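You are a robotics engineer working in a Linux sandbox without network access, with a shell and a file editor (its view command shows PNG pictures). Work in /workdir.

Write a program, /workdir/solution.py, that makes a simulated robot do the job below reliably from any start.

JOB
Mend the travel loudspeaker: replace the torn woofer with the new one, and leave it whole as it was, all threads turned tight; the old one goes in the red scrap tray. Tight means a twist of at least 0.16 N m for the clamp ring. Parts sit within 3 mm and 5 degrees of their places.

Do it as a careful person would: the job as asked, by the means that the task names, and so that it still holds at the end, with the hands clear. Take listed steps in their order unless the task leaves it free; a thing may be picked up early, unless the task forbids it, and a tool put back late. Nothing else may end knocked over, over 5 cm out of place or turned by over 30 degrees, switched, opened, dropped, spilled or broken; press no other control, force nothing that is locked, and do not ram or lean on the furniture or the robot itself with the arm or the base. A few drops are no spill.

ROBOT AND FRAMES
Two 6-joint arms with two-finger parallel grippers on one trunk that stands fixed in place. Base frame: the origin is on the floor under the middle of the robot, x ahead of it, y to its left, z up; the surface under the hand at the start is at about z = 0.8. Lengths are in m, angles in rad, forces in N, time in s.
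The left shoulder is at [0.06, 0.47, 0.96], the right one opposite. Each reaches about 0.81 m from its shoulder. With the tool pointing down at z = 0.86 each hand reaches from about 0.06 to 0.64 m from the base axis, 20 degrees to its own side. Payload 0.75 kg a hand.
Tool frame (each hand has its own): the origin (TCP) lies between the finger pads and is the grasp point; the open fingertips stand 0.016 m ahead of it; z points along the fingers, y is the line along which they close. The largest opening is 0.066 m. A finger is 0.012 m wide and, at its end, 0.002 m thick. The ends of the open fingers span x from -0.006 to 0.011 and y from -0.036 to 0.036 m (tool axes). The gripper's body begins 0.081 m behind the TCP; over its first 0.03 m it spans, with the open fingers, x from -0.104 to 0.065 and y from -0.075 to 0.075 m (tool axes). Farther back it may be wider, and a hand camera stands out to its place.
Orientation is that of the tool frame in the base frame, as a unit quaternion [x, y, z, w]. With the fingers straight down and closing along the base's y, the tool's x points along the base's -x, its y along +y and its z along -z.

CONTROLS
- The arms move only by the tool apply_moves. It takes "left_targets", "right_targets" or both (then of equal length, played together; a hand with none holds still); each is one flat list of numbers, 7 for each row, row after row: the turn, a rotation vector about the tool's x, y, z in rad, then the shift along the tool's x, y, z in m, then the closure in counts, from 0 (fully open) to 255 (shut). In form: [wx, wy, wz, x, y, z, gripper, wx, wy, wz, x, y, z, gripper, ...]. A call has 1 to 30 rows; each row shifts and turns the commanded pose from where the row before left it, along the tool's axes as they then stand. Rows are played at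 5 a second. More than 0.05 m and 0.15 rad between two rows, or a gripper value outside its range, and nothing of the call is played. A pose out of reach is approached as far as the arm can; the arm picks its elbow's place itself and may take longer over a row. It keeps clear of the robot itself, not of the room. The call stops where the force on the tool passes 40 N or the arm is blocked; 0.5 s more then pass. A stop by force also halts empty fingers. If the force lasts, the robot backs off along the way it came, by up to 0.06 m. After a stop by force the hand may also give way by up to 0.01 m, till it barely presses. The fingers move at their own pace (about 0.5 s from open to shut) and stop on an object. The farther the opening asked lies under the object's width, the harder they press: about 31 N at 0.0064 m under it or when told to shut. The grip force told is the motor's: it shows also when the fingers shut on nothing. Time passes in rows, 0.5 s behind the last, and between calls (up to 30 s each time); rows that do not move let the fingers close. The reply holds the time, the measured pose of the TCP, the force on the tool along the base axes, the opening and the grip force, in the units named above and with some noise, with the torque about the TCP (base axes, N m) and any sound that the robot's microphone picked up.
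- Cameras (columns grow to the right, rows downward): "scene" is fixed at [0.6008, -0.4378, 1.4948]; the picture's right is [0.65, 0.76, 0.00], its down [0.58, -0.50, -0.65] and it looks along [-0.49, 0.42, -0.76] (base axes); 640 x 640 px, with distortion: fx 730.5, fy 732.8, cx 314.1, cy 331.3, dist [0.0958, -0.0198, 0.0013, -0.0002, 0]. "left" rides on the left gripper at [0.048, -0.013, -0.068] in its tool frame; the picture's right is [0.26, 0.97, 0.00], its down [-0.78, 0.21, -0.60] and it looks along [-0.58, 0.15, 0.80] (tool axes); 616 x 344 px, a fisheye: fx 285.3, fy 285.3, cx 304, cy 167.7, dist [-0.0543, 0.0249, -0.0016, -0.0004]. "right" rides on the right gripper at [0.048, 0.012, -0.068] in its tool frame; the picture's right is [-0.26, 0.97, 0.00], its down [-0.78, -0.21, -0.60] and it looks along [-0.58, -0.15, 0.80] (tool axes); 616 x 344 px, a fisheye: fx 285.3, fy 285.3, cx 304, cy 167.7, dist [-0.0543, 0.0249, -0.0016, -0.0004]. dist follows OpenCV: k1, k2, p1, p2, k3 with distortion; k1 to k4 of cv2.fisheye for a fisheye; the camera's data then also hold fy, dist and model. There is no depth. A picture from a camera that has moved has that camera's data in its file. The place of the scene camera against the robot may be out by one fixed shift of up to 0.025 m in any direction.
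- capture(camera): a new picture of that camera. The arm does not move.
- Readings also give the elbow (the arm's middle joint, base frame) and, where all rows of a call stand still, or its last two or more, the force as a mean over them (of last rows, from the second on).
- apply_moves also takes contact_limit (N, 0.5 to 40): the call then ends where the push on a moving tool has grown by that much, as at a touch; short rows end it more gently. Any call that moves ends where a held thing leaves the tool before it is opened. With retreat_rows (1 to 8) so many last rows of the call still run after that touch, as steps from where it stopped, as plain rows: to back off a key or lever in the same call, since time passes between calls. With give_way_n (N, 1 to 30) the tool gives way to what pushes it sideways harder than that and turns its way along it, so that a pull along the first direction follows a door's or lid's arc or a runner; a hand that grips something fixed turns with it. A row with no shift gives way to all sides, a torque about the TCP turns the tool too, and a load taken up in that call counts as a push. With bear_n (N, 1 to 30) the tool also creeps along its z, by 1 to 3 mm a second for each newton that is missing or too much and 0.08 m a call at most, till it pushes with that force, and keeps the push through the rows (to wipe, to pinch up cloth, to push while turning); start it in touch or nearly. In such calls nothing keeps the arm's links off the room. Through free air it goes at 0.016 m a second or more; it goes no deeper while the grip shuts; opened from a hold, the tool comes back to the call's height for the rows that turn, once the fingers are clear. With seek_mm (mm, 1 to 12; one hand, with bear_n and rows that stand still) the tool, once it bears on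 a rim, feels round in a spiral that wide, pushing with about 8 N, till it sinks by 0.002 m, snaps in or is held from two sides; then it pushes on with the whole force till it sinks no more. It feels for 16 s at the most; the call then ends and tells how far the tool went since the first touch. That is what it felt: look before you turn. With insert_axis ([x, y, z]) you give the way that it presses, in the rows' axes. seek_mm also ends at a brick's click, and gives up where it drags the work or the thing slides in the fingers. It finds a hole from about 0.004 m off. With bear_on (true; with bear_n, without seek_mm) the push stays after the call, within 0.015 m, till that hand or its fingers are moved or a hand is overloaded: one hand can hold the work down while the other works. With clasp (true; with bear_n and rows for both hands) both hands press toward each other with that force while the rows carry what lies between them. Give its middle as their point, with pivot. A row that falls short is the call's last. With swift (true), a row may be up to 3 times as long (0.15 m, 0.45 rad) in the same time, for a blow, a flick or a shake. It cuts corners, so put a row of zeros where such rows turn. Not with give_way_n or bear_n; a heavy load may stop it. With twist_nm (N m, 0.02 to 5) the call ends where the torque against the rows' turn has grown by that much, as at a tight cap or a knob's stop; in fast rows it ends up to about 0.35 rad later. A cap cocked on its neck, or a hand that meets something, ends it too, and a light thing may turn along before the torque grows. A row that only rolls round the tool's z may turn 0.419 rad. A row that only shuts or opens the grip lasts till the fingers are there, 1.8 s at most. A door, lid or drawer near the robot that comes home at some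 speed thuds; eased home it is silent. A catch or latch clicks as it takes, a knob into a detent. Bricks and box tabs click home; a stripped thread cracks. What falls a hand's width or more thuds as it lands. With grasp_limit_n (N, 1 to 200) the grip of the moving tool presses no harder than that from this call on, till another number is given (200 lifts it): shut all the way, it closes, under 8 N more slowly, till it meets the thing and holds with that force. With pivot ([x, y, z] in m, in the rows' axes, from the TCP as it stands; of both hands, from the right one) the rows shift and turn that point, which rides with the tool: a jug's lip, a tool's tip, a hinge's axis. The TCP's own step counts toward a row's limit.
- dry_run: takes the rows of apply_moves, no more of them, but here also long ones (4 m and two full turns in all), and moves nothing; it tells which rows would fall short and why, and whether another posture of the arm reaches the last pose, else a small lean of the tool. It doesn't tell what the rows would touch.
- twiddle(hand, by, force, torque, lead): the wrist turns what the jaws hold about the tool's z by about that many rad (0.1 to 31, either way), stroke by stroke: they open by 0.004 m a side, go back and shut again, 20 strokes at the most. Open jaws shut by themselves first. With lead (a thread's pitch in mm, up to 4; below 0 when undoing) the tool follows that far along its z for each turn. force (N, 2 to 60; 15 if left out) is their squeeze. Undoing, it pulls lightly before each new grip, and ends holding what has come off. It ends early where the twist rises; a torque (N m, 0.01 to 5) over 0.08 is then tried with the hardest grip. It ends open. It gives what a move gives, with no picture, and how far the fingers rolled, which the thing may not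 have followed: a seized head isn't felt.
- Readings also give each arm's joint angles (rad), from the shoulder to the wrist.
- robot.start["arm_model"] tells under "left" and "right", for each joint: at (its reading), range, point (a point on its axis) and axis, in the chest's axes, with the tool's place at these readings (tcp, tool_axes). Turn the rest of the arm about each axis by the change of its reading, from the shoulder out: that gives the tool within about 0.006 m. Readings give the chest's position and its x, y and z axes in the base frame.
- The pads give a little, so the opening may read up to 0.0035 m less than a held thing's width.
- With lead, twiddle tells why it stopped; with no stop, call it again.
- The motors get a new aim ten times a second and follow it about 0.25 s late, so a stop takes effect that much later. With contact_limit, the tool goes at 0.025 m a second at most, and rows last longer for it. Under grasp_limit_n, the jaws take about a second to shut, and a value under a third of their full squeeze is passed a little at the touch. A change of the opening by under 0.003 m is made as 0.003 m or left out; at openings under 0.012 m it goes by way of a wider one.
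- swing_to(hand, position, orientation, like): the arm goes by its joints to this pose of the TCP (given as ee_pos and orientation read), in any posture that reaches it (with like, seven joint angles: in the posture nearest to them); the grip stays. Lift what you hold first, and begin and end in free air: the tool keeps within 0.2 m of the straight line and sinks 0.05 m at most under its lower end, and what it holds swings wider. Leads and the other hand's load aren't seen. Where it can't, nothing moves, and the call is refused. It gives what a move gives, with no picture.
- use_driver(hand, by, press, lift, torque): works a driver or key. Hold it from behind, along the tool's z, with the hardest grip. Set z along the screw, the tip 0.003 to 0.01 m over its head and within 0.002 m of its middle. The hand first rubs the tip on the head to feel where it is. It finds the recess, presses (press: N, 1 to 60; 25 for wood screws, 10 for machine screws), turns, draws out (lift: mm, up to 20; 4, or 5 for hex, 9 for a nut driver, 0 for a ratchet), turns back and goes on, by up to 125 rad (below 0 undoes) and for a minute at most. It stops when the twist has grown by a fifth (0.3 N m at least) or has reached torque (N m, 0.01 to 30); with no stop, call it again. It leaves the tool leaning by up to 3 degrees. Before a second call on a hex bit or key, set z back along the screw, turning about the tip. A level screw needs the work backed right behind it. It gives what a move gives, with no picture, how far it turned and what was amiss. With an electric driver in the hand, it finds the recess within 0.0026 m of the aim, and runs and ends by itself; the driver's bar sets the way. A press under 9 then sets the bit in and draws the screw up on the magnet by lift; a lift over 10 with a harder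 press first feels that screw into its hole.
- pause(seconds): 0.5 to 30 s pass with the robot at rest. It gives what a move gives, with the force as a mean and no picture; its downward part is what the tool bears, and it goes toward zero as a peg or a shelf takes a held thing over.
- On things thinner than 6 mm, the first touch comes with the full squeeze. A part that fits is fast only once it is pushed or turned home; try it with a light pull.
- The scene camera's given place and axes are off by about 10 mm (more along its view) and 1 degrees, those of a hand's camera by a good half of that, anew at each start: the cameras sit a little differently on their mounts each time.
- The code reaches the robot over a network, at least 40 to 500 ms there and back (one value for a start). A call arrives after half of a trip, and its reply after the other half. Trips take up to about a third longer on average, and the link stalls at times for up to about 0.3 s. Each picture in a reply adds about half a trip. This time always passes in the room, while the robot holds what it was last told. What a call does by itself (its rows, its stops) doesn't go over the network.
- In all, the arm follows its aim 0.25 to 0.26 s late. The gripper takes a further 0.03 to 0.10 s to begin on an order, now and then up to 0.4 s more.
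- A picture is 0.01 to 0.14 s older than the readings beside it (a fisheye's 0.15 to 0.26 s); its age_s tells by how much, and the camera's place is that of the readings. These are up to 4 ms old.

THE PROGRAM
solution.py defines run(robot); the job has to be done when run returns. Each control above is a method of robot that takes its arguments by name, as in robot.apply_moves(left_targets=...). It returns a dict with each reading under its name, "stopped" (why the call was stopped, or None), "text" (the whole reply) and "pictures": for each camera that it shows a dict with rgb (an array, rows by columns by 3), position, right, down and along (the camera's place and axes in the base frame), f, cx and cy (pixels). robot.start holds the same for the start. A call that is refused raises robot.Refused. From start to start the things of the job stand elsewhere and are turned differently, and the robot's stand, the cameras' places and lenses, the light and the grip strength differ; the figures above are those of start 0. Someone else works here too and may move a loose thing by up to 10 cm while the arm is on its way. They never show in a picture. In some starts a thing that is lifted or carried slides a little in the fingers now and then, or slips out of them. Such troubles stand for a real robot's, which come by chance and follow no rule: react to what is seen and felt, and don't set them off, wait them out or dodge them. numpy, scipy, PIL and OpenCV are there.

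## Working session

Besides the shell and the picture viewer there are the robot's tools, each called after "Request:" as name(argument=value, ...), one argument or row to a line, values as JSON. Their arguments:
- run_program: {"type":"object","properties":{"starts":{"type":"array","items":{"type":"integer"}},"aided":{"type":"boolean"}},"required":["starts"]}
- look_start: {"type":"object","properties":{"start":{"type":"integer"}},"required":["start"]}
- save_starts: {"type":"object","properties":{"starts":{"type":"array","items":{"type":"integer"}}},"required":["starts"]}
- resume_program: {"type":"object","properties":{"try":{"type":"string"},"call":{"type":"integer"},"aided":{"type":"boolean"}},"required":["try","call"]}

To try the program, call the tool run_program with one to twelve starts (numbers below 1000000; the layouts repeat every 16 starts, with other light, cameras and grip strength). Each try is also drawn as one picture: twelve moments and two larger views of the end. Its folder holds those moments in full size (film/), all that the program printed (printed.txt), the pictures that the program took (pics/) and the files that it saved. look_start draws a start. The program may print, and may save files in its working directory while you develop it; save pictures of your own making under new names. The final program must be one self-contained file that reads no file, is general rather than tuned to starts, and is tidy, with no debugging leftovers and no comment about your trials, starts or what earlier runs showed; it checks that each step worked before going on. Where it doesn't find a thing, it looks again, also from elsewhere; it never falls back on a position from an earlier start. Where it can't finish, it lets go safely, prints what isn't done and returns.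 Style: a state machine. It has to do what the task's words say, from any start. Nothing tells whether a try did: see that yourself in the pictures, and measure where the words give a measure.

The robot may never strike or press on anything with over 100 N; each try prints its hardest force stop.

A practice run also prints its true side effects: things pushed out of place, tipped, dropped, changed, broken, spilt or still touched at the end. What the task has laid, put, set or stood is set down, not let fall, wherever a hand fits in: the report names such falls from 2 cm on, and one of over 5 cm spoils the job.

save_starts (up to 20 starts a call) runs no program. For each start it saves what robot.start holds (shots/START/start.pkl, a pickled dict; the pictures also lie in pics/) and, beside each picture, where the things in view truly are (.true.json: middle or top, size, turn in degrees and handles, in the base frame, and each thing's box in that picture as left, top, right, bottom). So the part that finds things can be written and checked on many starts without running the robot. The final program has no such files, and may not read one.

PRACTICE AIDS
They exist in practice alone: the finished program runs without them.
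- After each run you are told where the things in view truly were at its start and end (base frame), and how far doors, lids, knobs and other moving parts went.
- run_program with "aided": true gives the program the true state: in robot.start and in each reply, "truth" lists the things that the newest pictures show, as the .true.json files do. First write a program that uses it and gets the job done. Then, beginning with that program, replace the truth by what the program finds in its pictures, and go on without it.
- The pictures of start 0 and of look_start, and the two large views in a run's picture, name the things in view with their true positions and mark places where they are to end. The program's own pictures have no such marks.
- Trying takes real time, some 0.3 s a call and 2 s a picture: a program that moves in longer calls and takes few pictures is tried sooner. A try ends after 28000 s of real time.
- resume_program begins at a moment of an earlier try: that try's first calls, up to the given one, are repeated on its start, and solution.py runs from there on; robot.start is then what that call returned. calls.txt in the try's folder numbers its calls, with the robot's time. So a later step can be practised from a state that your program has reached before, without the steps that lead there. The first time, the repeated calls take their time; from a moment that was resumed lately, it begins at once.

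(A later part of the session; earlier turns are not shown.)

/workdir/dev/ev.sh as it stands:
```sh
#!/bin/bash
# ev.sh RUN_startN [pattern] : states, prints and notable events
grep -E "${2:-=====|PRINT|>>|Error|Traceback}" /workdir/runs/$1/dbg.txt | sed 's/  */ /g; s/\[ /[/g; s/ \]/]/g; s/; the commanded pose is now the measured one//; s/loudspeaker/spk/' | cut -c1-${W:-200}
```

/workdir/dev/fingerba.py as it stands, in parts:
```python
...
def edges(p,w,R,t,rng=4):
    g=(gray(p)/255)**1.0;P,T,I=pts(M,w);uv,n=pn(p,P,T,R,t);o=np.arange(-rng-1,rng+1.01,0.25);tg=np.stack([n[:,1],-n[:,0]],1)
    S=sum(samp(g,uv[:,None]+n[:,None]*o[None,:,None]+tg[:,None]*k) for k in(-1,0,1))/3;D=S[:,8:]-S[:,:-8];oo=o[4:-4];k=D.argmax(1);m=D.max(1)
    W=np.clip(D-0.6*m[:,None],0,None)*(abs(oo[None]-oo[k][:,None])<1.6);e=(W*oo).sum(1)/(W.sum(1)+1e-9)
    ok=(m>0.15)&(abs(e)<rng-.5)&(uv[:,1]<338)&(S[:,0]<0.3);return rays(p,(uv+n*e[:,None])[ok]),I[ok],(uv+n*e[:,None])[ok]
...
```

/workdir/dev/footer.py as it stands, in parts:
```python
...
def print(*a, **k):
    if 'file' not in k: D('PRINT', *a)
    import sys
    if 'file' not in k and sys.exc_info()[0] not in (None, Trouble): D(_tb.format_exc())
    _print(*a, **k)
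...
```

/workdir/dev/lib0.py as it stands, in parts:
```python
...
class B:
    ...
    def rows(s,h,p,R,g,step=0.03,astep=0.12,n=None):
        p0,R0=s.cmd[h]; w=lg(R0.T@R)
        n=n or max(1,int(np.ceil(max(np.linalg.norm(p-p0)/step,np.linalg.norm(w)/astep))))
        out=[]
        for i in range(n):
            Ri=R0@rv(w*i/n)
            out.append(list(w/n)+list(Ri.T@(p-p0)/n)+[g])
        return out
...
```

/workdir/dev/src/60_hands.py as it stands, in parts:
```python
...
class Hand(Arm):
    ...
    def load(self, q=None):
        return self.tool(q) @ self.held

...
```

Request:
run_program(
  starts=[1,2,3,5,6,12],
  aided=true,
)

```text
start 1: the program ran to its end; ended at 1733 s after 1154 calls; force stops 0; side effects: none; picture: runs/076_start1/film.png
truly, at the start (base frame, m): travel loudspeaker middle [0.316, -0.037, 0.824], turned -57.0 degrees; new woofer middle [0.266, -0.24, 0.812], turned 141.0 degrees; clamp ring middle [0.299, -0.011, 0.851], turned -57.0 degrees; round grille middle [0.299, -0.011, 0.852], turned -57.0 degrees; torn woofer middle [0.299, -0.011, 0.843], turned -57.0 degrees; red scrap tray top [0.29, 0.14, 0.804], turned -87.0 degrees; scrap tray middle [0.29, 0.14, 0.812], turned -87.0 degrees; screw tray middle [0.55, -0.405, 0.804], turned -90.0 degrees; bottom cover middle [0.601, -0.1, 0.802], turned -88.0 degrees; index card middle [0.54, 0.165, 0.801], turned 0.0 degrees; right-channel speaker middle [0.652, -0.392, 0.805], turned -90.0 degrees; fault note middle [0.61, 0.02, 0.802], turned -82.0 degrees
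truly, at the end (base frame, m): travel loudspeaker middle [0.317, -0.046, 0.824], turned -53.0 degrees; new woofer middle [0.298, -0.021, 0.843], turned 143.0 degrees; clamp ring middle [0.298, -0.021, 0.851], turned -9.0 degrees; round grille middle [0.298, -0.021, 0.852], turned -51.0 degrees; torn woofer middle [0.291, 0.137, 0.816], turned -60.0 degrees; red scrap tray top [0.291, 0.139, 0.804], turned -87.0 degrees; screw tray middle [0.55, -0.405, 0.804], turned -90.0 degrees; battery link middle [0.574, -0.439, 0.804], turned -82.0 degrees; right-channel speaker middle [0.652, -0.392, 0.805], turned -90.0 degrees; laptop middle [0.613, -0.7, 0.813], turned -90.0 degrees; scrap tray middle [0.291, 0.139, 0.812], turned -87.0 degrees; port board middle [0.682, -0.542, 0.817], turned -90.0 degrees; laptop lid middle [0.611, -0.7, 0.802], turned to -0.0 degrees (shut 0.0, open 125.0); index card middle [0.54, 0.165, 0.801], turned 0.0 degrees
truly, parts that move: laptop lid turns from 0 (shut) to 125 (open) degrees: -0 at the start, -0 to -0 on the way, -0 at the end; glue drying box power key slides from 0 (shut) to 2 (open) mm: -0 at the start, -0 to -0 on the way, -0 at the end; desk lamp switch slides from 0 (shut) to 2 (open) mm: -0 at the start, -0 to -0 on the way, -0 at the end
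put the new woofer in: the right arm was stopped in row 9 (right hand): the held thing left the tool
set the clamp ring on its thread: the clamp ring is not where it was
The loudspeaker is mended.

start 2: the program ran to its end; ended at 1754 s after 1179 calls; force stops 0; side effects: none; picture: runs/076_start2/film.png
truly, at the start (base frame, m): travel loudspeaker middle [0.403, -0.09, 0.824], turned -89.0 degrees; new woofer middle [0.324, -0.034, 0.812], turned -145.0 degrees; clamp ring middle [0.403, -0.059, 0.851], turned -89.0 degrees; round grille middle [0.403, -0.059, 0.852], turned -89.0 degrees; torn woofer middle [0.403, -0.059, 0.843], turned -89.0 degrees; red scrap tray top [0.32, 0.127, 0.804], turned 135.0 degrees; scrap tray middle [0.32, 0.127, 0.812], turned 135.0 degrees; index card middle [0.59, 0.215, 0.801], turned 0.0 degrees; screw tray middle [0.6, -0.355, 0.804], turned -90.0 degrees; fault note middle [0.66, 0.07, 0.802], turned -82.0 degrees; battery link middle [0.624, -0.389, 0.804], turned -82.0 degrees; rubber stamp middle [0.695, 0.185, 0.833], turned -90.0 degrees; bottom cover middle [0.651, -0.05, 0.802], turned -88.0 degrees
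truly, at the end (base frame, m): travel loudspeaker middle [0.407, -0.087, 0.824], turned -83.0 degrees; new woofer middle [0.403, -0.056, 0.843], turned 9.0 degrees; clamp ring middle [0.403, -0.057, 0.851], turned -57.0 degrees; round grille middle [0.403, -0.057, 0.852], turned -83.0 degrees; torn woofer middle [0.321, 0.125, 0.816], turned 30.0 degrees; red scrap tray top [0.32, 0.127, 0.804], turned 135.0 degrees; screw tray middle [0.6, -0.355, 0.804], turned -90.0 degrees; battery link middle [0.624, -0.389, 0.804], turned -82.0 degrees; laptop middle [0.663, -0.65, 0.813], turned -90.0 degrees; scrap tray middle [0.32, 0.127, 0.812], turned 135.0 degrees; index card middle [0.59, 0.215, 0.801], turned 0.0 degrees; laptop lid middle [0.661, -0.65, 0.802], turned to -0.0 degrees (shut 0.0, open 125.0); right-channel speaker middle [0.702, -0.342, 0.805], turned -90.0 degrees; port board middle [0.732, -0.492, 0.817], turned -90.0 degrees
truly, parts that move: laptop lid turns from 0 (shut) to 125 (open) degrees: -0 at the start, -0 to -0 on the way, -0 at the end; glue drying box power key slides from 0 (shut) to 2 (open) mm: -0 at the start, -0 to -0 on the way, -0 at the end
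put the new woofer in: the new woofer is not where it was
find a thing: the new woofer is nowhere to be seen
The loudspeaker is mended.

start 3: the program ran to its end; ended at 5839 s after 2149 calls; force stops 0; side effects: none; picture: runs/076_start3/film.png
truly, at the start (base frame, m): travel loudspeaker middle [0.392, 0.09, 0.824], turned -43.0 degrees; new woofer middle [0.422, -0.028, 0.812], turned -83.0 degrees; clamp ring middle [0.369, 0.111, 0.851], turned -43.0 degrees; round grille middle [0.369, 0.111, 0.852], turned -43.0 degrees; torn woofer middle [0.369, 0.111, 0.843], turned -43.0 degrees; red scrap tray top [0.34, 0.24, 0.804], turned -87.0 degrees; scrap tray middle [0.34, 0.24, 0.812], turned -87.0 degrees; index card middle [0.59, 0.265, 0.801], turned 0.0 degrees; bottom cover middle [0.651, 0.0, 0.802], turned -88.0 degrees; rubber stamp middle [0.695, 0.235, 0.833], turned -90.0 degrees; fault note middle [0.66, 0.12, 0.802], turned -82.0 degrees; ink pad middle [0.75, 0.295, 0.805], turned -90.0 degrees; screw tray middle [0.6, -0.305, 0.804], turned -90.0 degrees
truly, at the end (base frame, m): travel loudspeaker middle [0.371, 0.053, 0.824], turned -53.0 degrees; new woofer middle [0.361, -0.072, 0.812], turned 16.0 degrees; round grille middle [0.301, 0.043, 0.81], turned -61.0 degrees; torn woofer middle [0.343, 0.238, 0.816], turned -31.0 degrees; red scrap tray top [0.34, 0.24, 0.804], turned -87.0 degrees; scrap tray middle [0.34, 0.24, 0.812], turned -87.0 degrees; screw tray middle [0.6, -0.305, 0.804], turned -90.0 degrees; battery link middle [0.624, -0.339, 0.804], turned -82.0 degrees; laptop middle [0.663, -0.6, 0.813], turned -90.0 degrees; index card middle [0.59, 0.265, 0.801], turned 0.0 degrees; board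 screw middle [0.614, -0.278, 0.805], turned -50.0 degrees; board screw middle [0.63, -0.282, 0.805], turned 30.0 degrees; board screw middle [0.614, -0.259, 0.805], turned -90.0 degrees; laptop lid middle [0.661, -0.6, 0.802], turned to -0.0 degrees (shut 0.0, open 125.0); board screw middle [0.63, -0.263, 0.805], turned -10.0 degrees; port board middle [0.732, -0.442, 0.817], turned -90.0 degrees
truly, parts that move: laptop lid turns from 0 (shut) to 125 (open) degrees: -0 at the start, -0 to -0 on the way, -0 at the end; glue drying box power key slides from 0 (shut) to 2 (open) mm: -0 at the start, -0 to -0 on the way, -0 at the end; glue drying box lid turns from 0 (shut) to 100 (open) degrees: -0 at the start, -0 to -0 on the way, -0 at the end; desk lamp switch slides from 0 (shut) to 2 (open) mm: -0 at the start, -0 to -0 on the way, -0 at the end
to be seen
find a thing: the clamp ring is nowhere to be seen
find a thing: the clamp ring is nowhere to be seen
find a thing: the clamp ring is nowhere to be seen
find a thing: the clamp ring is nowhere to be seen
find a thing: the clamp ring is nowhere to be seen
find a thing: the clamp ring is nowhere to be seen
find a thing: the clamp ring is nowhere to be seen
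find a thing: the clamp ring is nowhere to be seen
find a thing: the clamp ring is nowhere to be seen
find a thing: the clamp ring is nowhere to be seen
find a thing: the clamp ring is nowhere to be seen
find a thing: the clamp ring is nowhere to be seen
find a thing: the clamp ring is nowhere to be seen
find a thing: the clamp ring is nowhere to be seen
find a thing: the clamp ring is nowhere to be seen
find a thing: the clamp ring is nowhere to be seen
find a thing: the clamp ring is nowhere to be seen
find a thing: the clamp ring is nowhere to be seen
find a thing: the clamp ring is nowhere to be seen
find a thing: the clamp ring is nowhere to be seen
find a thing: the clamp ring is nowhere to be seen
find a thing: the clamp ring is nowhere to be seen
find a thing: the clamp ring is nowhere to be seen
find a thing: the clamp ring is nowhere to be seen
find a thing: the clamp ring is nowhere to be seen
find a thing: the clamp ring is nowhere to be seen
find a thing: the clamp ring is nowhere to be seen
find a thing: the clamp ring is nowhere to be seen
find a thing: the clamp ring is nowhere to be seen
find a thing: the clamp ring is nowhere to be seen
find a thing: the clamp ring is nowhere to be seen
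find a thing: the clamp ring is nowhere to be seen
find a thing: the clamp ring is nowhere to be seen
find a thing: the clamp ring is nowhere to be seen
find a thing: the clamp ring is nowhere to be seen
find a thing: the clamp ring is nowhere to be seen
find a thing: the clamp ring is nowhere to be seen
find a thing: the clamp ring is nowhere to be seen
find a thing: the clamp ring is nowhere to be seen
find a thing: the clamp ring is nowhere to be seen
find a thing: the clamp ring is nowhere to be seen
find a thing: the clamp ring is nowhere to be seen
find a thing: the clamp ring is nowhere to be seen
find a thing: the clamp ring is nowhere to be seen
find a thing: the clamp ring is nowhere to be seen
find a thing: the clamp ring is nowhere to be seen
Not done: find a thing; set the clamp ring on its thread; turn the clamp ring tight; set the grille on; press the grille home; check the work.

start 5: the program ran to its end; ended at 1674 s after 1028 calls; force stops 0; side effects: none; picture: runs/076_start5/film.png
truly, at the start (base frame, m): travel loudspeaker middle [0.327, -0.013, 0.824], turned -65.0 degrees; new woofer middle [0.236, -0.193, 0.812], turned -7.0 degrees; clamp ring middle [0.314, 0.015, 0.851], turned -65.0 degrees; round grille middle [0.314, 0.015, 0.852], turned -65.0 degrees; torn woofer middle [0.314, 0.015, 0.843], turned -65.0 degrees; red scrap tray top [0.29, 0.19, 0.804], turned -87.0 degrees; scrap tray middle [0.29, 0.19, 0.812], turned -87.0 degrees; index card middle [0.54, 0.215, 0.801], turned 0.0 degrees; rubber stamp middle [0.645, 0.185, 0.833], turned -90.0 degrees; fault note middle [0.61, 0.07, 0.802], turned -82.0 degrees; ink pad middle [0.7, 0.245, 0.805], turned -90.0 degrees; bottom cover middle [0.601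, -0.05, 0.802], turned -88.0 degrees
truly, at the end (base frame, m): travel loudspeaker middle [0.325, 0.001, 0.824], turned -61.0 degrees; new woofer middle [0.31, 0.028, 0.843], turned 55.0 degrees; clamp ring middle [0.31, 0.028, 0.851], turned 75.0 degrees; round grille middle [0.31, 0.028, 0.852], turned -62.0 degrees; torn woofer middle [0.292, 0.187, 0.816], turned -30.0 degrees; red scrap tray top [0.291, 0.189, 0.804], turned -87.0 degrees; screw tray middle [0.55, -0.355, 0.804], turned -90.0 degrees; battery link middle [0.574, -0.389, 0.804], turned -82.0 degrees; laptop middle [0.613, -0.65, 0.813], turned -90.0 degrees; scrap tray middle [0.291, 0.189, 0.812], turned -87.0 degrees; laptop lid middle [0.611, -0.65, 0.802], turned to -0.0 degrees (shut 0.0, open 125.0); right-channel speaker middle [0.652, -0.342, 0.805], turned -90.0 degrees; port board middle [0.682, -0.492, 0.817], turned -90.0 degrees; index card middle [0.54, 0.215, 0.801], turned 0.0 degrees; left-channel speaker middle [0.634, -0.703, 0.825], turned -59.0 degrees
truly, parts that move: laptop lid turns from 0 (shut) to 125 (open) degrees: -0 at the start, -0 to -0 on the way, -0 at the end; glue drying box power key slides from 0 (shut) to 2 (open) mm: -0 at the start, -0 to -0 on the way, -0 at the end
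set the clamp ring on its thread: the left arm was stopped in row 9 (left hand): the held thing left the tool
The loudspeaker is mended.

start 6: the program ran to its end; ended at 1757 s after 1114 calls; force stops 0; side effects: none; picture: runs/076_start6/film.png
truly, at the start (base frame, m): travel loudspeaker middle [0.36, -0.162, 0.824], turned -75.0 degrees; new woofer middle [0.262, -0.066, 0.812], turned 167.0 degrees; clamp ring middle [0.352, -0.132, 0.851], turned -75.0 degrees; round grille middle [0.352, -0.132, 0.852], turned -75.0 degrees; torn woofer middle [0.352, -0.132, 0.843], turned -75.0 degrees; red scrap tray top [0.326, 0.034, 0.804], turned 96.0 degrees; scrap tray middle [0.326, 0.034, 0.812], turned 96.0 degrees; screw tray middle [0.55, -0.355, 0.804], turned -90.0 degrees; battery link middle [0.574, -0.389, 0.804], turned -82.0 degrees; index card middle [0.54, 0.215, 0.801], turned 0.0 degrees; fault note middle [0.61, 0.07, 0.802], turned -82.0 degrees; bottom cover middle [0.601, -0.05, 0.802], turned -88.0 degrees; right-channel speaker middle [0.652, -0.342, 0.805], turned -90.0 degrees; rubber stamp middle [0.645, 0.185, 0.833], turned -90.0 degrees; port board middle [0.682, -0.492, 0.817], turned -90.0 degrees; five point driver middle [0.775, -0.331, 0.872], turned -90.0 degrees
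truly, at the end (base frame, m): travel loudspeaker middle [0.361, -0.155, 0.824], turned -84.0 degrees; new woofer middle [0.435, -0.392, 0.817], turned -75.0 degrees; clamp ring middle [0.357, -0.124, 0.851], turned -57.0 degrees; round grille middle [0.357, -0.124, 0.852], turned -84.0 degrees; torn woofer middle [0.328, 0.035, 0.816], turned -60.0 degrees; red scrap tray top [0.326, 0.034, 0.804], turned 96.0 degrees; screw tray middle [0.552, -0.355, 0.804], turned -89.0 degrees; battery link middle [0.575, -0.389, 0.804], turned -81.0 degrees; board screw middle [0.565, -0.328, 0.805], turned -49.0 degrees; board screw middle [0.565, -0.309, 0.805], turned -89.0 degrees; board screw middle [0.581, -0.332, 0.805], turned 31.0 degrees; board screw middle [0.581, -0.313, 0.805], turned -9.0 degrees; laptop middle [0.613, -0.65, 0.813], turned -90.0 degrees; laptop lid middle [0.611, -0.65, 0.802], turned to -0.0 degrees (shut 0.0, open 125.0); index card middle [0.54, 0.215, 0.801], turned 0.0 degrees; port board middle [0.682, -0.492, 0.817], turned -90.0 degrees
truly, parts that move: laptop lid turns from 0 (shut) to 125 (open) degrees: -0 at the start, -0 to -0 on the way, -0 at the end; glue drying box power key slides from 0 (shut) to 2 (open) mm: -0 at the start, -0 to -0 on the way, -0 at the end
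put the new woofer in: the new woofer is not where it was
set the clamp ring on its thread: the clamp ring is not where it was
set the clamp ring on its thread: the clamp ring is not where it was
stand a fallen part on the bench: the clamp ring is not where it was
The loudspeaker is mended.

start 12: the program ran to its end; ended at 1690 s after 1197 calls; force stops 0; side effects: none; picture: runs/076_start12/film.png
truly, at the start (base frame, m): travel loudspeaker middle [0.349, -0.016, 0.824], turned -83.0 degrees; new woofer middle [0.248, 0.019, 0.812], turned 157.0 degrees; clamp ring middle [0.345, 0.015, 0.851], turned -83.0 degrees; round grille middle [0.345, 0.015, 0.852], turned -83.0 degrees; torn woofer middle [0.345, 0.015, 0.843], turned -83.0 degrees; red scrap tray top [0.34, 0.14, 0.804], turned -87.0 degrees; scrap tray middle [0.34, 0.14, 0.812], turned -87.0 degrees; index card middle [0.59, 0.165, 0.801], turned 0.0 degrees; rubber stamp middle [0.695, 0.135, 0.833], turned -90.0 degrees; fault note middle [0.66, 0.02, 0.802], turned -82.0 degrees; bottom cover middle [0.651, -0.1, 0.802], turned -88.0 degrees; ink pad middle [0.75, 0.195, 0.805], turned -90.0 degrees
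truly, at the end (base frame, m): travel loudspeaker middle [0.346, -0.001, 0.824], turned -73.0 degrees; new woofer middle [0.337, 0.029, 0.843], turned 117.0 degrees; clamp ring middle [0.337, 0.029, 0.851], turned 39.0 degrees; round grille middle [0.337, 0.029, 0.852], turned -73.0 degrees; torn woofer middle [0.342, 0.137, 0.816], turned -59.0 degrees; red scrap tray top [0.34, 0.14, 0.804], turned -87.0 degrees; screw tray middle [0.6, -0.405, 0.804], turned -90.0 degrees; battery link middle [0.624, -0.439, 0.804], turned -82.0 degrees; scrap tray middle [0.34, 0.14, 0.812], turned -87.0 degrees; right-channel speaker middle [0.702, -0.392, 0.805], turned -90.0 degrees; laptop middle [0.663, -0.7, 0.813], turned -90.0 degrees
truly, parts that move: glue drying box power key slides from 0 (shut) to 2 (open) mm: -0 at the start, -0 to -0 on the way, -0 at the end
set the clamp ring on its thread: the clamp ring is not where it was
set the clamp ring on its thread: the clamp ring is not where it was
The loudspeaker is mended.
```

```bash
cd /workdir; for d in runs/076_*; do echo $d; grep -h -e CYCLE -e PRINT $d/dbg.txt | cut -c1-170; done
```

```text
runs/076_start1
[176 p32 t326] PRINT put the new woofer in: the right arm was stopped in row 9 (right hand): the held thing left the tool
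[285 p53 t497] CYCLE 0 L w49.7 off [ 0. -2.] h6 low 862 t0 |  case 0 0 spin 0 t0 ring z856 t0
[342 p65 t574] CYCLE 1 A w49.3 off [-1.  0.] h9 low 865 t0 |  case 2 -3 spin 10 t0 ring z856 t0 KICK
[402 p77 t653] CYCLE 2 S w50.8 off [1. 0.] h8 low 864 t0 |  case 0 0 spin 0 t0 ring z856 t0
[477 p89 t748] CYCLE 3 W w50.8 off [0. 0.] h5 low 856 t0 |  case 8 5 spin -5 t0 ring z856 t0 KICK
[542 p101 t829] CYCLE 4 W w50.8 off [-1.  0.] h5 low 858 t7 |  case 3 -3 spin -9 t0 ring z856 t0 KICK
[545 p103 t833] PRINT set the clamp ring on its thread: the clamp ring is not where it was
[631 p124 t1006] CYCLE 5 A w49.7 off [0. 1.] h9 low 865 t1 |  case 0 0 spin 1 t0 ring z856 t0
[694 p136 t1087] CYCLE 6 L w51.1 off [0. 0.] h5 low 861 t1 |  case 0 0 spin -1 t0 ring z856 t0
[750 p148 t1162] CYCLE 7 S w50.0 off [0. 0.] h10 low 866 t1 |  case 0 0 spin 0 t0 ring z856 t0
[814 p160 t1244] CYCLE 8 L w50.8 off [ 1. -1.] h5 low 861 t0 |  case 1 0 spin 0 t0 ring z856 t0
[879 p172 t1329] CYCLE 9 W w50.8 off [-1. -1.] h6 low 856 t0 |  case 0 0 spin 0 t0 ring z856 t0
[945 p184 t1416] CYCLE 10 S w50.0 off [0. 0.] h9 low 865 t1 |  case 0 0 spin 0 t0 ring z856 t0
[1001 p196 t1489] CYCLE 11 A w49.3 off [-1. -1.] h7 low 863 t1 |  case 0 0 spin 0 t0 ring z856 t0
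[1154 p217 t1733] PRINT The loudspeaker is mended.
runs/076_start12
[242 p40 t410] CYCLE 0 W w50.3 off [ 0. -2.] h6 low 857 t3 |  case 10 9 spin -36 t0 ring z856 t0 KICK
[245 p42 t415] PRINT set the clamp ring on its thread: the clamp ring is not where it was
[320 p56 t522] CYCLE 1 L w51.0 off [-1.  1.] h5 low 861 t1 |  case 1 0 spin 0 t0 ring z856 t0
[381 p68 t604] CYCLE 2 S w49.9 off [ 0. -1.] h8 low 864 t1 |  case 0 0 spin 0 t0 ring z856 t0
[439 p80 t682] CYCLE 3 A w50.1 off [ 1. -1.] h9 low 865 t0 |  case 0 -1 spin 5 t0 ring z856 t0 KICK
[502 p92 t766] CYCLE 4 A w50.1 off [0. 0.] h9 low 865 t1 |  case 0 0 spin 0 t0 ring z856 t0
[567 p104 t847] CYCLE 5 W w49.8 off [-2.  0.] h4 low 860 t6 |  case 4 0 spin -3 t0 ring z856 t0 KICK
[638 p116 t935] CYCLE 6 L w50.4 off [-1.  0.] h5 low 861 t1 |  case 1 0 spin -4 t0 ring z856 t0 KICK
[706 p128 t1020] CYCLE 7 S w51.0 off [-1. -2.] h10 low 866 t1 |  case 2 -1 spin 5 t0 ring z856 t0 KICK
[776 p140 t1110] CYCLE 8 S w50.4 off [ 1. -1.] h8 low 864 t1 |  case 0 0 spin -2 t0 ring z856 t0
[849 p152 t1198] CYCLE 9 W w50.8 off [1. 1.] h4 low 856 t0 |  case 1 0 spin 0 t0 ring z856 t0
[913 p164 t1280] CYCLE 10 L w50.1 off [-2.  0.] h6 low 862 t2 |  case 0 0 spin -1 t0 ring z856 t0
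[978 p176 t1365] CYCLE 11 A w50.1 off [-1.  0.] h8 low 864 t2 |  case 0 0 spin -1 t0 ring z856 t0
[981 p178 t1370] PRINT set the clamp ring on its thread: the clamp ring is not where it was
[1050 p192 t1466] CYCLE 12 S w50.1 off [-1.  0.] h9 low 865 t0 |  case 1 -1 spin 0 t0 ring z856 t0
[1197 p213 t1690] PRINT The loudspeaker is mended.
runs/076_start2
[169 p30 t347] PRINT put the new woofer in: the new woofer is not where it was
[196 p40 t403] PRINT find a thing: the new woofer is nowhere to be seen
[307 p61 t583] CYCLE 0 W w51.1 off [-1. -1.] h5 low 856 t0 |  case 3 1 spin -17 t0 ring z856 t0 KICK
[368 p73 t664] CYCLE 1 S w50.3 off [ 0. -1.] h10 low 866 t0 |  case 1 0 spin 0 t0 ring z856 t0
[449 p85 t766] CYCLE 2 L w50.3 off [0. 0.] h5 low 861 t1 |  case 0 0 spin -2 t0 ring z856 t0
[507 p97 t842] CYCLE 3 A w49.5 off [0. 1.] h8 low 864 t0 |  case 0 0 spin 0 t0 ring z856 t0
[577 p109 t932] CYCLE 4 W w51.1 off [0. 2.] h6 low 856 t0 |  case 2 0 spin 0 t0 ring z856 t0
[634 p121 t1007] CYCLE 5 A w49.1 off [0. 0.] h9 low 865 t1 |  case 0 0 spin -1 t0 ring z856 t0
[707 p133 t1099] CYCLE 6 L w50.7 off [0. 1.] h5 low 861 t1 |  case 0 0 spin 0 t0 ring z856 t0
[765 p145 t1176] CYCLE 7 S w51.1 off [ 1. -1.] h8 low 864 t0 |  case 1 1 spin -3 t0 ring z856 t0
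[839 p157 t1270] CYCLE 8 W w49.9 off [0. 1.] h5 low 857 t1 |  case 0 0 spin 0 t0 ring z856 t0
[907 p169 t1357] CYCLE 9 S w51.1 off [0. 1.] h8 low 864 t0 |  case 2 0 spin 7 t0 ring z856 t0 KICK
[972 p181 t1440] CYCLE 10 A w50.3 off [ 0. -1.] h9 low 865 t1 |  case 0 0 spin 0 t0 ring z856 t0
[1035 p193 t1522] CYCLE 11 L w49.9 off [0. 1.] h4 low 860 t1 |  case 0 1 spin -2 t0 ring z856 t0
[1179 p214 t1754] PRINT The loudspeaker is mended.
runs/076_start3
[211 p36 t368] PRINT set the clamp ring on its thread: the clamp ring stands elsewhere than planned for
[251 p41 t416] PRINT set the clamp ring on its thread: the left arm was stopped in row 7 (left hand): the held thing left the tool
[283 p51 t500] PRINT find a thing: the clamp ring is nowhere to be seen
[311 p61 t585] PRINT find a thing: the clamp ring is nowhere to be seen
[342 p73 t681] PRINT find a thing: the clamp ring is nowhere to be seen
[370 p83 t762] PRINT find a thing: the clamp ring is nowhere to be seen
[398 p93 t842] PRINT find a thing: the clamp ring is nowhere to be seen
[426 p103 t920] PRINT find a thing: the clamp ring is nowhere to be seen
[454 p113 t1002] PRINT find a thing: the clamp ring is nowhere to be seen
[482 p123 t1082] PRINT find a thing: the clamp ring is nowhere to be seen
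[510 p133 t1162] PRINT find a thing: the clamp ring is nowhere to be seen
[538 p143 t1242] PRINT find a thing: the clamp ring is nowhere to be seen
[566 p153 t1325] PRINT find a thing: the clamp ring is nowhere to be seen
[594 p163 t1404] PRINT find a thing: the clamp ring is nowhere to be seen
[622 p173 t1486] PRINT find a thing: the clamp ring is nowhere to be seen
[650 p183 t1567] PRINT find a thing: the clamp ring is nowhere to be seen
[678 p193 t1645] PRINT find a thing: the clamp ring is nowhere to be seen
[706 p203 t1725] PRINT find a thing: the clamp ring is nowhere to be seen
[734 p213 t1802] PRINT find a thing: the clamp ring is nowhere to be seen
[762 p223 t1882] PRINT find a thing: the clamp ring is nowhere to be seen
[794 p235 t1973] PRINT find a thing: the clamp ring is nowhere to be seen
[823 p245 t2059] PRINT find a thing: the clamp ring is nowhere to be seen
[851 p255 t2138] PRINT find a thing: the clamp ring is nowhere to be seen
[879 p265 t2217] PRINT find a thing: the clamp ring is nowhere to be seen
[907 p275 t2293] PRINT find a thing: the clamp ring is nowhere to be seen
[935 p285 t2375] PRINT find a thing: the clamp ring is nowhere to be seen
[963 p295 t2456] PRINT find a thing: the clamp ring is nowhere to be seen
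[991 p305 t2536] PRINT find a thing: the clamp ring is nowhere to be seen
[1019 p315 t2618] PRINT find a thing: the clamp ring is nowhere to be seen
[1047 p325 t2698] PRINT find a thing: the clamp ring is nowhere to be seen
[1075 p335 t2776] PRINT find a thing: the clamp ring is nowhere to be seen
[1107 p347 t2865] PRINT find a thing: the clamp ring is nowhere to be seen
[1136 p357 t2950] PRINT find a thing: the clamp ring is nowhere to be seen
[1164 p367 t3030] PRINT find a thing: the clamp ring is nowhere to be seen
[1192 p377 t3110] PRINT find a thing: the clamp ring is nowhere to be seen
[1220 p387 t3193] PRINT find a thing: the clamp ring is nowhere to be seen
[1248 p397 t3275] PRINT find a thing: the clamp ring is nowhere to be seen
[1276 p407 t3357] PRINT find a thing: the clamp ring is nowhere to be seen
[1304 p417 t3439] PRINT find a thing: the clamp ring is nowhere to be seen
[1332 p427 t3518] PRINT find a thing: the clamp ring is nowhere to be seen
[1360 p437 t3597] PRINT find a thing: the clamp ring is nowhere to be seen
[1388 p447 t3677] PRINT find a thing: the clamp ring is nowhere to be seen
[1416 p457 t3756] PRINT find a thing: the clamp ring is nowhere to be seen
[1444 p467 t3836] PRINT find a thing: the clamp ring is nowhere to be seen
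[1472 p477 t3916] PRINT find a thing: the clamp ring is nowhere to be seen
[1500 p487 t3995] PRINT find a thing: the clamp ring is nowhere to be seen
[1528 p497 t4072] PRINT find a thing: the clamp ring is nowhere to be seen
[1556 p507 t4151] PRINT find a thing: the clamp ring is nowhere to be seen
[1584 p517 t4232] PRINT find a thing: the clamp ring is nowhere to be seen
[1612 p527 t4311] PRINT find a thing: the clamp ring is nowhere to be seen
[1640 p537 t4391] PRINT find a thing: the clamp ring is nowhere to be seen
[1668 p547 t4471] PRINT find a thing: the clamp ring is nowhere to be seen
[1696 p557 t4551] PRINT find a thing: the clamp ring is nowhere to be seen
[1724 p567 t4634] PRINT find a thing: the clamp ring is nowhere to be seen
[1752 p577 t4714] PRINT find a thing: the clamp ring is nowhere to be seen
[1780 p587 t4793] PRINT find a thing: the clamp ring is nowhere to be seen
[1808 p597 t4872] PRINT find a thing: the clamp ring is nowhere to be seen
[1836 p607 t4950] PRINT find a thing: the clamp ring is nowhere to be seen
[1864 p617 t5032] PRINT find a thing: the clamp ring is nowhere to be seen
[1892 p627 t5111] PRINT find a thing: the clamp ring is nowhere to be seen
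[1920 p637 t5190] PRINT find a thing: the clamp ring is nowhere to be seen
[1948 p647 t5269] PRINT find a thing: the clamp ring is nowhere to be seen
[1976 p657 t5350] PRINT find a thing: the clamp ring is nowhere to be seen
[2004 p667 t5431] PRINT find a thing: the clamp ring is nowhere to be seen
[2032 p677 t5510] PRINT find a thing: the clamp ring is nowhere to be seen
[2060 p687 t5589] PRINT find a thing: the clamp ring is nowhere to be seen
[2088 p697 t5670] PRINT find a thing: the clamp ring is nowhere to be seen
[2116 p707 t5750] PRINT find a thing: the clamp ring is nowhere to be seen
[2144 p717 t5830] PRINT find a thing: the clamp ring is nowhere to be seen
[2149 p717 t5839] PRINT Not done: find a thing; set the clamp ring on its thread; turn the clamp ring tight; set the grille on; press the grille home; check the work.
runs/076_start5
[233 p41 t460] CYCLE 0 A w50.0 off [0. 1.] h8 low 864 t1 |  case 0 0 spin 0 t0 ring z856 t0
[304 p53 t558] CYCLE 1 L w50.0 off [ 0. -1.] h6 low 862 t0 |  case 1 0 spin 44 t0 ring z856 t0 KICK
[364 p65 t644] CYCLE 2 S w50.9 off [0. 0.] h8 low 864 t1 |  case 0 0 spin 0 t0 ring z856 t0
[433 p77 t741] CYCLE 3 W w51.0 off [1. 0.] h5 low 857 t1 |  case 0 0 spin 0 t0 ring z856 t0
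[493 p89 t826] CYCLE 4 S w49.8 off [0. 0.] h9 low 865 t2 |  case 0 0 spin 0 t0 ring z856 t0
[557 p101 t917] CYCLE 5 W w49.8 off [0. 1.] h6 low 859 t3 |  case 5 4 spin 5 t0 ring z856 t0 KICK
[611 p113 t993] CYCLE 6 A w49.3 off [-1. -1.] h10 low 866 t1 |  case 1 -1 spin 4 t0 ring z856 t0 KICK
[649 p122 t1049] PRINT set the clamp ring on its thread: the left arm was stopped in row 9 (left hand): the held thing left the tool
[702 p130 t1135] CYCLE 8 W w50.8 off [-2. -1.] h5 low 856 t0 |  case 2 0 spin 0 t0 ring z856 t0
[761 p142 t1225] CYCLE 9 A w49.3 off [ 0. -1.] h8 low 864 t0 |  case 0 0 spin 0 t0 ring z856 t0
[826 p154 t1323] CYCLE 10 L w51.0 off [1. 0.] h5 low 861 t1 |  case 0 0 spin 0 t0 ring z856 t0
[883 p166 t1410] CYCLE 11 S w50.7 off [ 1. -1.] h9 low 865 t1 |  case 1 0 spin 1 t0 ring z856 t0
[1028 p187 t1674] PRINT The loudspeaker is mended.
runs/076_start6
[174 p31 t349] PRINT put the new woofer in: the new woofer is not where it was
[244 p43 t449] CYCLE 0 A w50.0 off [ 0. -1.] h8 low 864 t1 |  case 0 0 spin 0 t0 ring z856 t0
[305 p55 t533] CYCLE 1 L w50.3 off [ 0. -1.] h5 low 861 t1 |  case 22 -8 spin 102 t66 ring z808 t0 KICK
[308 p57 t538] PRINT set the clamp ring on its thread: the clamp ring is not where it was
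[349 p66 t606] CYCLE 2 S w50.9 off [-61. 272.] h8 low 864 t0 | pre KICK | case 0 0 spin 0 t66 ring z856 t0 KICK
[421 p78 t706] CYCLE 3 W w50.9 off [-61. 271.] h5 low 858 t7 | pre KICK | case 1 -2 spin 2 t66 ring z856 t0 KICK
[488 p90 t804] CYCLE 4 W w50.5 off [-63. 271.] h6 low 864 t7 | pre KICK | case 8 -1 spin 1 t66 ring z854 t9 KICK
[491 p92 t808] PRINT set the clamp ring on its thread: the clamp ring is not where it was
[503 p96 t834] PRINT stand a fallen part on the bench: the clamp ring is not where it was
[571 p111 t952] CYCLE 5 A w50.2 off [-69. 270.] h9 low 865 t1 | pre KICK | case 0 0 spin 0 t66 ring z856 t0 KICK
[632 p123 t1037] CYCLE 6 S w50.7 off [-71. 269.] h9 low 865 t1 | pre KICK | case 0 0 spin 0 t66 ring z856 t0 KICK
[701 p135 t1131] CYCLE 7 L w50.5 off [-73. 268.] h5 low 861 t1 | pre KICK | case 0 0 spin 0 t66 ring z856 t0 KICK
[772 p147 t1230] CYCLE 8 W w50.9 off [-74. 267.] h4 low 856 t0 | pre KICK | case 2 1 spin -1 t66 ring z856 t0 KICK
[838 p159 t1321] CYCLE 9 L w50.9 off [-77. 268.] h5 low 861 t0 | pre KICK | case 2 1 spin -1 t66 ring z856 t0 KICK
[902 p171 t1410] CYCLE 10 A w49.2 off [-77. 268.] h8 low 864 t0 | pre KICK | case 0 0 spin 0 t66 ring z856 t0 KICK
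[958 p183 t1490] CYCLE 11 S w50.9 off [-78. 268.] h9 low 865 t1 | pre KICK | case 0 0 spin 0 t66 ring z856 t0 KICK
[1114 p204 t1757] PRINT The loudspeaker is mended.
```

```bash
cd /workdir
W=230 dev/ev.sh 076_start3 | sed -n '/SEAT_RING/,$p' | head -14; python3 dev/calls.py 076_start3 244 262; ls runs/076_start3/pics | head -3; ls runs/076_start3/pics | wc -l
```

```text
[208 p35 t360] ===== SEAT_RING spk [391 90 824] y-43 t0 | grille [301 43 810] y-61 t0 | ring [449 164 808] y81 t0 | torn [343 238 816] y-31 t0 | new [369 110 843] y29 t0
[211 p36 t368] PRINT set the clamp ring on its thread: the clamp ring stands elsewhere than planned for
[215 p36 t372] ===== SEAT_RING spk [391 90 824] y-43 t0 | grille [301 43 810] y-61 t0 | ring [478 233 808] y81 t0 | torn [343 238 816] y-31 t0 | new [369 110 843] y29 t0
[251 p41 t416] >> apply_moves ['stopped in row 7 (left hand): the held thing left the tool']
[251 p41 t416] PRINT set the clamp ring on its thread: the left arm was stopped in row 7 (left hand): the held thing left the tool
[252 p41 t417] >> swing_to ['heard: thud, thud']
[259 p41 t426] ===== SEARCH spk [371 53 824] y-53 t0 | grille [301 43 810] y-61 t0 | ring [52 -216 71] y34 t90 | torn [343 238 816] y-31 t0 | new [361 -72 812] y16 t180
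[283 p51 t500] PRINT find a thing: the clamp ring is nowhere to be seen
[287 p51 t508] ===== SEARCH spk [371 53 824] y-53 t0 | grille [301 43 810] y-61 t0 | torn [343 238 816] y-31 t0 | new [361 -72 812] y16 t180
[311 p61 t585] PRINT find a thing: the clamp ring is nowhere to be seen
[315 p61 t592] ===== SEARCH spk [371 53 824] y-53 t0 | grille [301 43 810] y-61 t0 | torn [343 238 816] y-31 t0 | new [361 -72 812] y16 t180
[342 p73 t681] PRINT find a thing: the clamp ring is nowhere to be seen
[346 p73 t689] ===== SEARCH spk [371 53 824] y-53 t0 | grille [301 43 810] y-61 t0 | torn [343 238 816] y-31 t0 | new [361 -72 812] y16 t180
[370 p83 t762] PRINT find a thing: the clamp ring is nowhere to be seen
244 apply l n2 t408 p[361.5 99. 876.1] q5 -1.03 F[ 1 -1 0] Tz-0.01 w50.0
245 apply l n2 t409 p[362.2 100. 876.4] q5 -1.03 F[-1 1 -1] Tz-0.02 w50.0
246 apply l n2 t410 p[362.2 99.9 876.5] q5 -1.03 F[ 2 -2 0] Tz-0.04 w50.0
247 apply l n3 t412 p[362.2 100.1 876.4] q5 -1.03 F[ 1 -2 0] Tz0.01 w50.7 {'grasp_limit_n': 2}
248 swing l n0 t412 p[362.2 100.2 876.4] q5 -1.03 F[0 0 0] Tz-0.01 w50.7
249 apply l n2 t413 p[362.6 99.8 872.7] q5 -1.03 F[ 2 -2 0] Tz-0.01 w50.7
250 apply l n2 t414 p[362.5 99.8 872.6] q5 -1.03 F[ 1 -1 0] Tz0.03 w50.7
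251 apply l n7 t416 p[362.3 98. 866.9] q5 -1.03 F[ 0 -1 2] Tz0.00 w42.8 stopped in row 7 (left hand): the held thing left the tool;
252 swing l n0 t417 p[362.5 97.8 866.8] q5 -1.03 F[-1 1 -1] Tz-0.04 w30.6 thud, thud
253 apply l n2 t418 p[362.4 97.7 866.8] q5 -1.03 F[ 1 -1 1] Tz0.00 w15.6
254 apply l n1 t419 p[362.2 97.7 866.6] q5 -1.03 F[ 1 -2 1] Tz0.02 w19.7 {'grasp_limit_n': 200}
255 apply l n1 t421 p[361.9 97.6 866.4] q5 -1.03 F[-2 0 0] Tz-0.01 w66.0 {'grasp_limit_n': 200}
256 apply l n9 t423 p[360.8 98.6 893.5] q5 -1.04 F[ 0 0 -2] Tz0.00 w66.0
257 swing r n0 t424 p[ 344.2 -470.1 1049.7] q5 1.50 F[1 0 0] Tz0.02 w66.0
258 apply l n1 t425 p[361. 98.1 894.6] q5 -1.04 F[ 0 1 -2] Tz0.01 w66.0 {'grasp_limit_n': 200}
259 apply r n1 t426 p[ 344.2 -470.1 1049.8] q5 1.50 F[ 1 -1 0] Tz0.01 w66.0 {'grasp_limit_n': 200}
260 apply l n9 t428 p[ 329.5 100.2 1007.3] q5 -1.18 F[ 0 1 -2] Tz-0.02 w66.0
261 look l louds [371 53 824] y-53 t0 | grill [301 43 810] y-61 t0 | ring [ 52 -216 71] y34 t90 | torn [343 238 816] y-31 t0 | new [361 -72 812] y16 t180
262 apply l n19 t437 p[ 350.7 470.5 1047. ] q5 -1.19 F[3 0 2] Tz0.01 w66.0
000_left.json
000_left.png
000_right.json
1440
```

```bash
cd /workdir; cat > /tmp/drops3.py <<'E'
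import pickle,glob,re,numpy as np,os,sys
from scipy.spatial.transform import Rotation as R
np.set_printoptions(precision=1,suppress=True,linewidth=220,floatmode='fixed')
def T(r): return {t['name']:t for t in r.get('truth') or [] if 'centre' in t}
c=lambda t,n:np.array(t[n]['centre'])*1e3
N=('clamp ring','new woofer','travel loudspeaker'); rows=[]
for d in sorted(sum([glob.glob('/workdir/runs/'+p) for p in sys.argv[1:]],[])):
    if not os.path.exists(d+'/log.pkl'): continue
    LOG=pickle.load(open(d+'/log.pkl','rb'))[0]
    for i,(m,k,r) in enumerate(LOG):
        if m!='apply_moves' or i<12 or i+1>=len(LOG): continue
        arm='left' if 'left_targets' in k else 'right'; p=LOG[i-1][2]
        if arm+'_grip_width' not in p or not (48<p[arm+'_grip_width']*1e3<51.5 and r[arm+'_grip_width']>0.052): continue
        t0,t1=T(p),T(LOG[i+1][2])
        if not all(x in t0 and x in t1 for x in N): continue
        if not(859<c(t0,N[0])[2]<868) or np.linalg.norm((c(t0,N[0])-c(t0,N[1]))[:2])>6 or t0[N[0]]['tilt']>2: continue
        y=np.radians(t0[N[2]]['yaw']); ax=c(t0,N[2])[:2]-31*np.array([np.cos(y),np.sin(y)])
        spin=abs((t1[N[1]]['yaw']-t0[N[1]]['yaw']+180)%360-180); moved=np.linalg.norm(c(t1,N[2])-c(t0,N[2]))
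        axis=ax if moved>0 else (ax+c(t1,N[0])[:2])/2
        p1=np.array(p[arm+'_ee_pos'])*1e3
        ring=np.mean([c(T(rr),N[0])+p1-np.array(rr[arm+'_ee_pos'])*1e3 for _,_,rr in LOG[i-8:i] if arm+'_ee_pos' in rr and N[0] in T(rr)],axis=0)
        mv=(np.array(r[arm+'_ee_pos'])*1e3-p1)[:2]; M=R.from_quat(r[arm+'_orientation']).as_matrix(); x=M[:2,0]/np.linalg.norm(M[:2,0]); B=np.array([x,[x[1],-x[0]]])
        e=ring[:2]-axis; ew=ring[:2]-c(t0,N[1])[:2]
        rows.append((np.linalg.norm(e),np.linalg.norm(e+mv),np.linalg.norm(ew),np.linalg.norm(c(t0,N[1])[:2]-axis),spin,moved,p[arm+'_grip_width']*1e3,k.get('grasp_limit_n',200),ring[2]-855.6,*(B@e),np.linalg.norm(mv)))
A=np.array(rows); kick=(A[:,4]>=3)|(A[:,5]>2.5); print(len(A),kick.sum())
for col,name,edges in((0,'ring-axis',[0,.4,.7,1,1.4,9]),(1,'ring-axis+hand move',[0,.4,.7,1,1.4,9]),(2,'ring-woofer',[0,.6,1,1.4,1.8,9]),(3,'woofer-axis',[0,.5,.8,1.1,9]),(6,'width',[48,49.45,49.8,50.2,50.6,52]),(7,'limit',[0,5,300]),(8,'h',[3,7,8.7,9.5,13])):
    print(name,[f'{a}-{b}: {kick[(A[:,col]>=a)&(A[:,col]<b)].sum()}/{((A[:,col]>=a)&(A[:,col]<b)).sum()}' for a,b in zip(edges,edges[1:])])
print('hand move: abrupt',A[A[:,7]>5,11].mean(),'soft',A[A[:,7]<5,11].mean())
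print(A[kick])
E
python3 /tmp/drops3.py '04[3-9]*' '05*' '06*' '076*'
```

```text
72 13
ring-axis ['0-0.4: 1/16', '0.4-0.7: 1/18', '0.7-1: 1/10', '1-1.4: 7/19', '1.4-9: 3/9']
ring-axis+hand move ['0-0.4: 1/14', '0.4-0.7: 0/10', '0.7-1: 2/15', '1-1.4: 6/19', '1.4-9: 4/14']
ring-woofer ['0-0.6: 1/14', '0.6-1: 3/20', '1-1.4: 5/20', '1.4-1.8: 3/15', '1.8-9: 1/3']
woofer-axis ['0-0.5: 7/24', '0.5-0.8: 3/14', '0.8-1.1: 2/18', '1.1-9: 1/16']
width ['48-49.45: 6/13', '49.45-49.8: 1/11', '49.8-50.2: 2/21', '50.2-50.6: 2/16', '50.6-52: 2/11']
limit ['0-5: 5/25', '5-300: 8/47']
h ['3-7: 3/12', '7-8.7: 2/20', '8.7-9.5: 3/20', '9.5-13: 5/20']
hand move: abrupt 0.4105321811470189 soft 0.2283304748473143
[[   1.0    1.1    1.0    0.1   11.0    1.0   49.3  200.0   10.3   -0.3    1.0    0.3]
 [   1.0    1.3    1.7    0.7   15.0   12.6   49.7  200.0    9.4   -1.0    0.1    1.4]
 [   2.2    2.0    2.7    0.8   96.0  210.5   49.3  200.0   10.2   -1.8   -1.2    0.4]
 [   0.8    0.3    0.8    0.0  104.0  103.8   48.9  200.0    9.9    0.8    0.1    1.0]
 [   0.5    0.8    1.0    0.6  158.0 1824.9   49.2  200.0    8.2    0.4   -0.2    0.6]
 [   1.2    1.2    1.1    0.1    7.0    2.0   49.3  200.0    9.2    0.9    0.8    0.1]
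 [   1.4    1.5    1.5    0.2    4.0    0.0   50.1  200.0    9.1   -0.9   -1.1    0.1]
 [   1.2    1.1    0.5    0.9    4.0    1.0   50.4    2.0    5.7   -1.1   -0.3    0.1]
 [   1.9    2.0    1.7    0.5    4.0    2.0   51.0    2.0   10.6   -1.9   -0.4    0.1]
 [   1.2    1.3    1.1    0.6    7.0    2.0   51.1    2.0    8.2    0.2   -1.2    0.1]
 [   1.0    1.5    1.0    0.1   44.0    1.4   50.0    2.0    6.3   -1.0   -0.2    0.8]
 [   1.0    0.9    1.0    0.1    3.0    1.0   49.3  200.0   10.5   -0.4   -1.0    0.8]
 [   0.4    1.2    1.0    1.3  171.0   22.0   50.3    2.0    5.4    0.1    0.3    0.8]]
```

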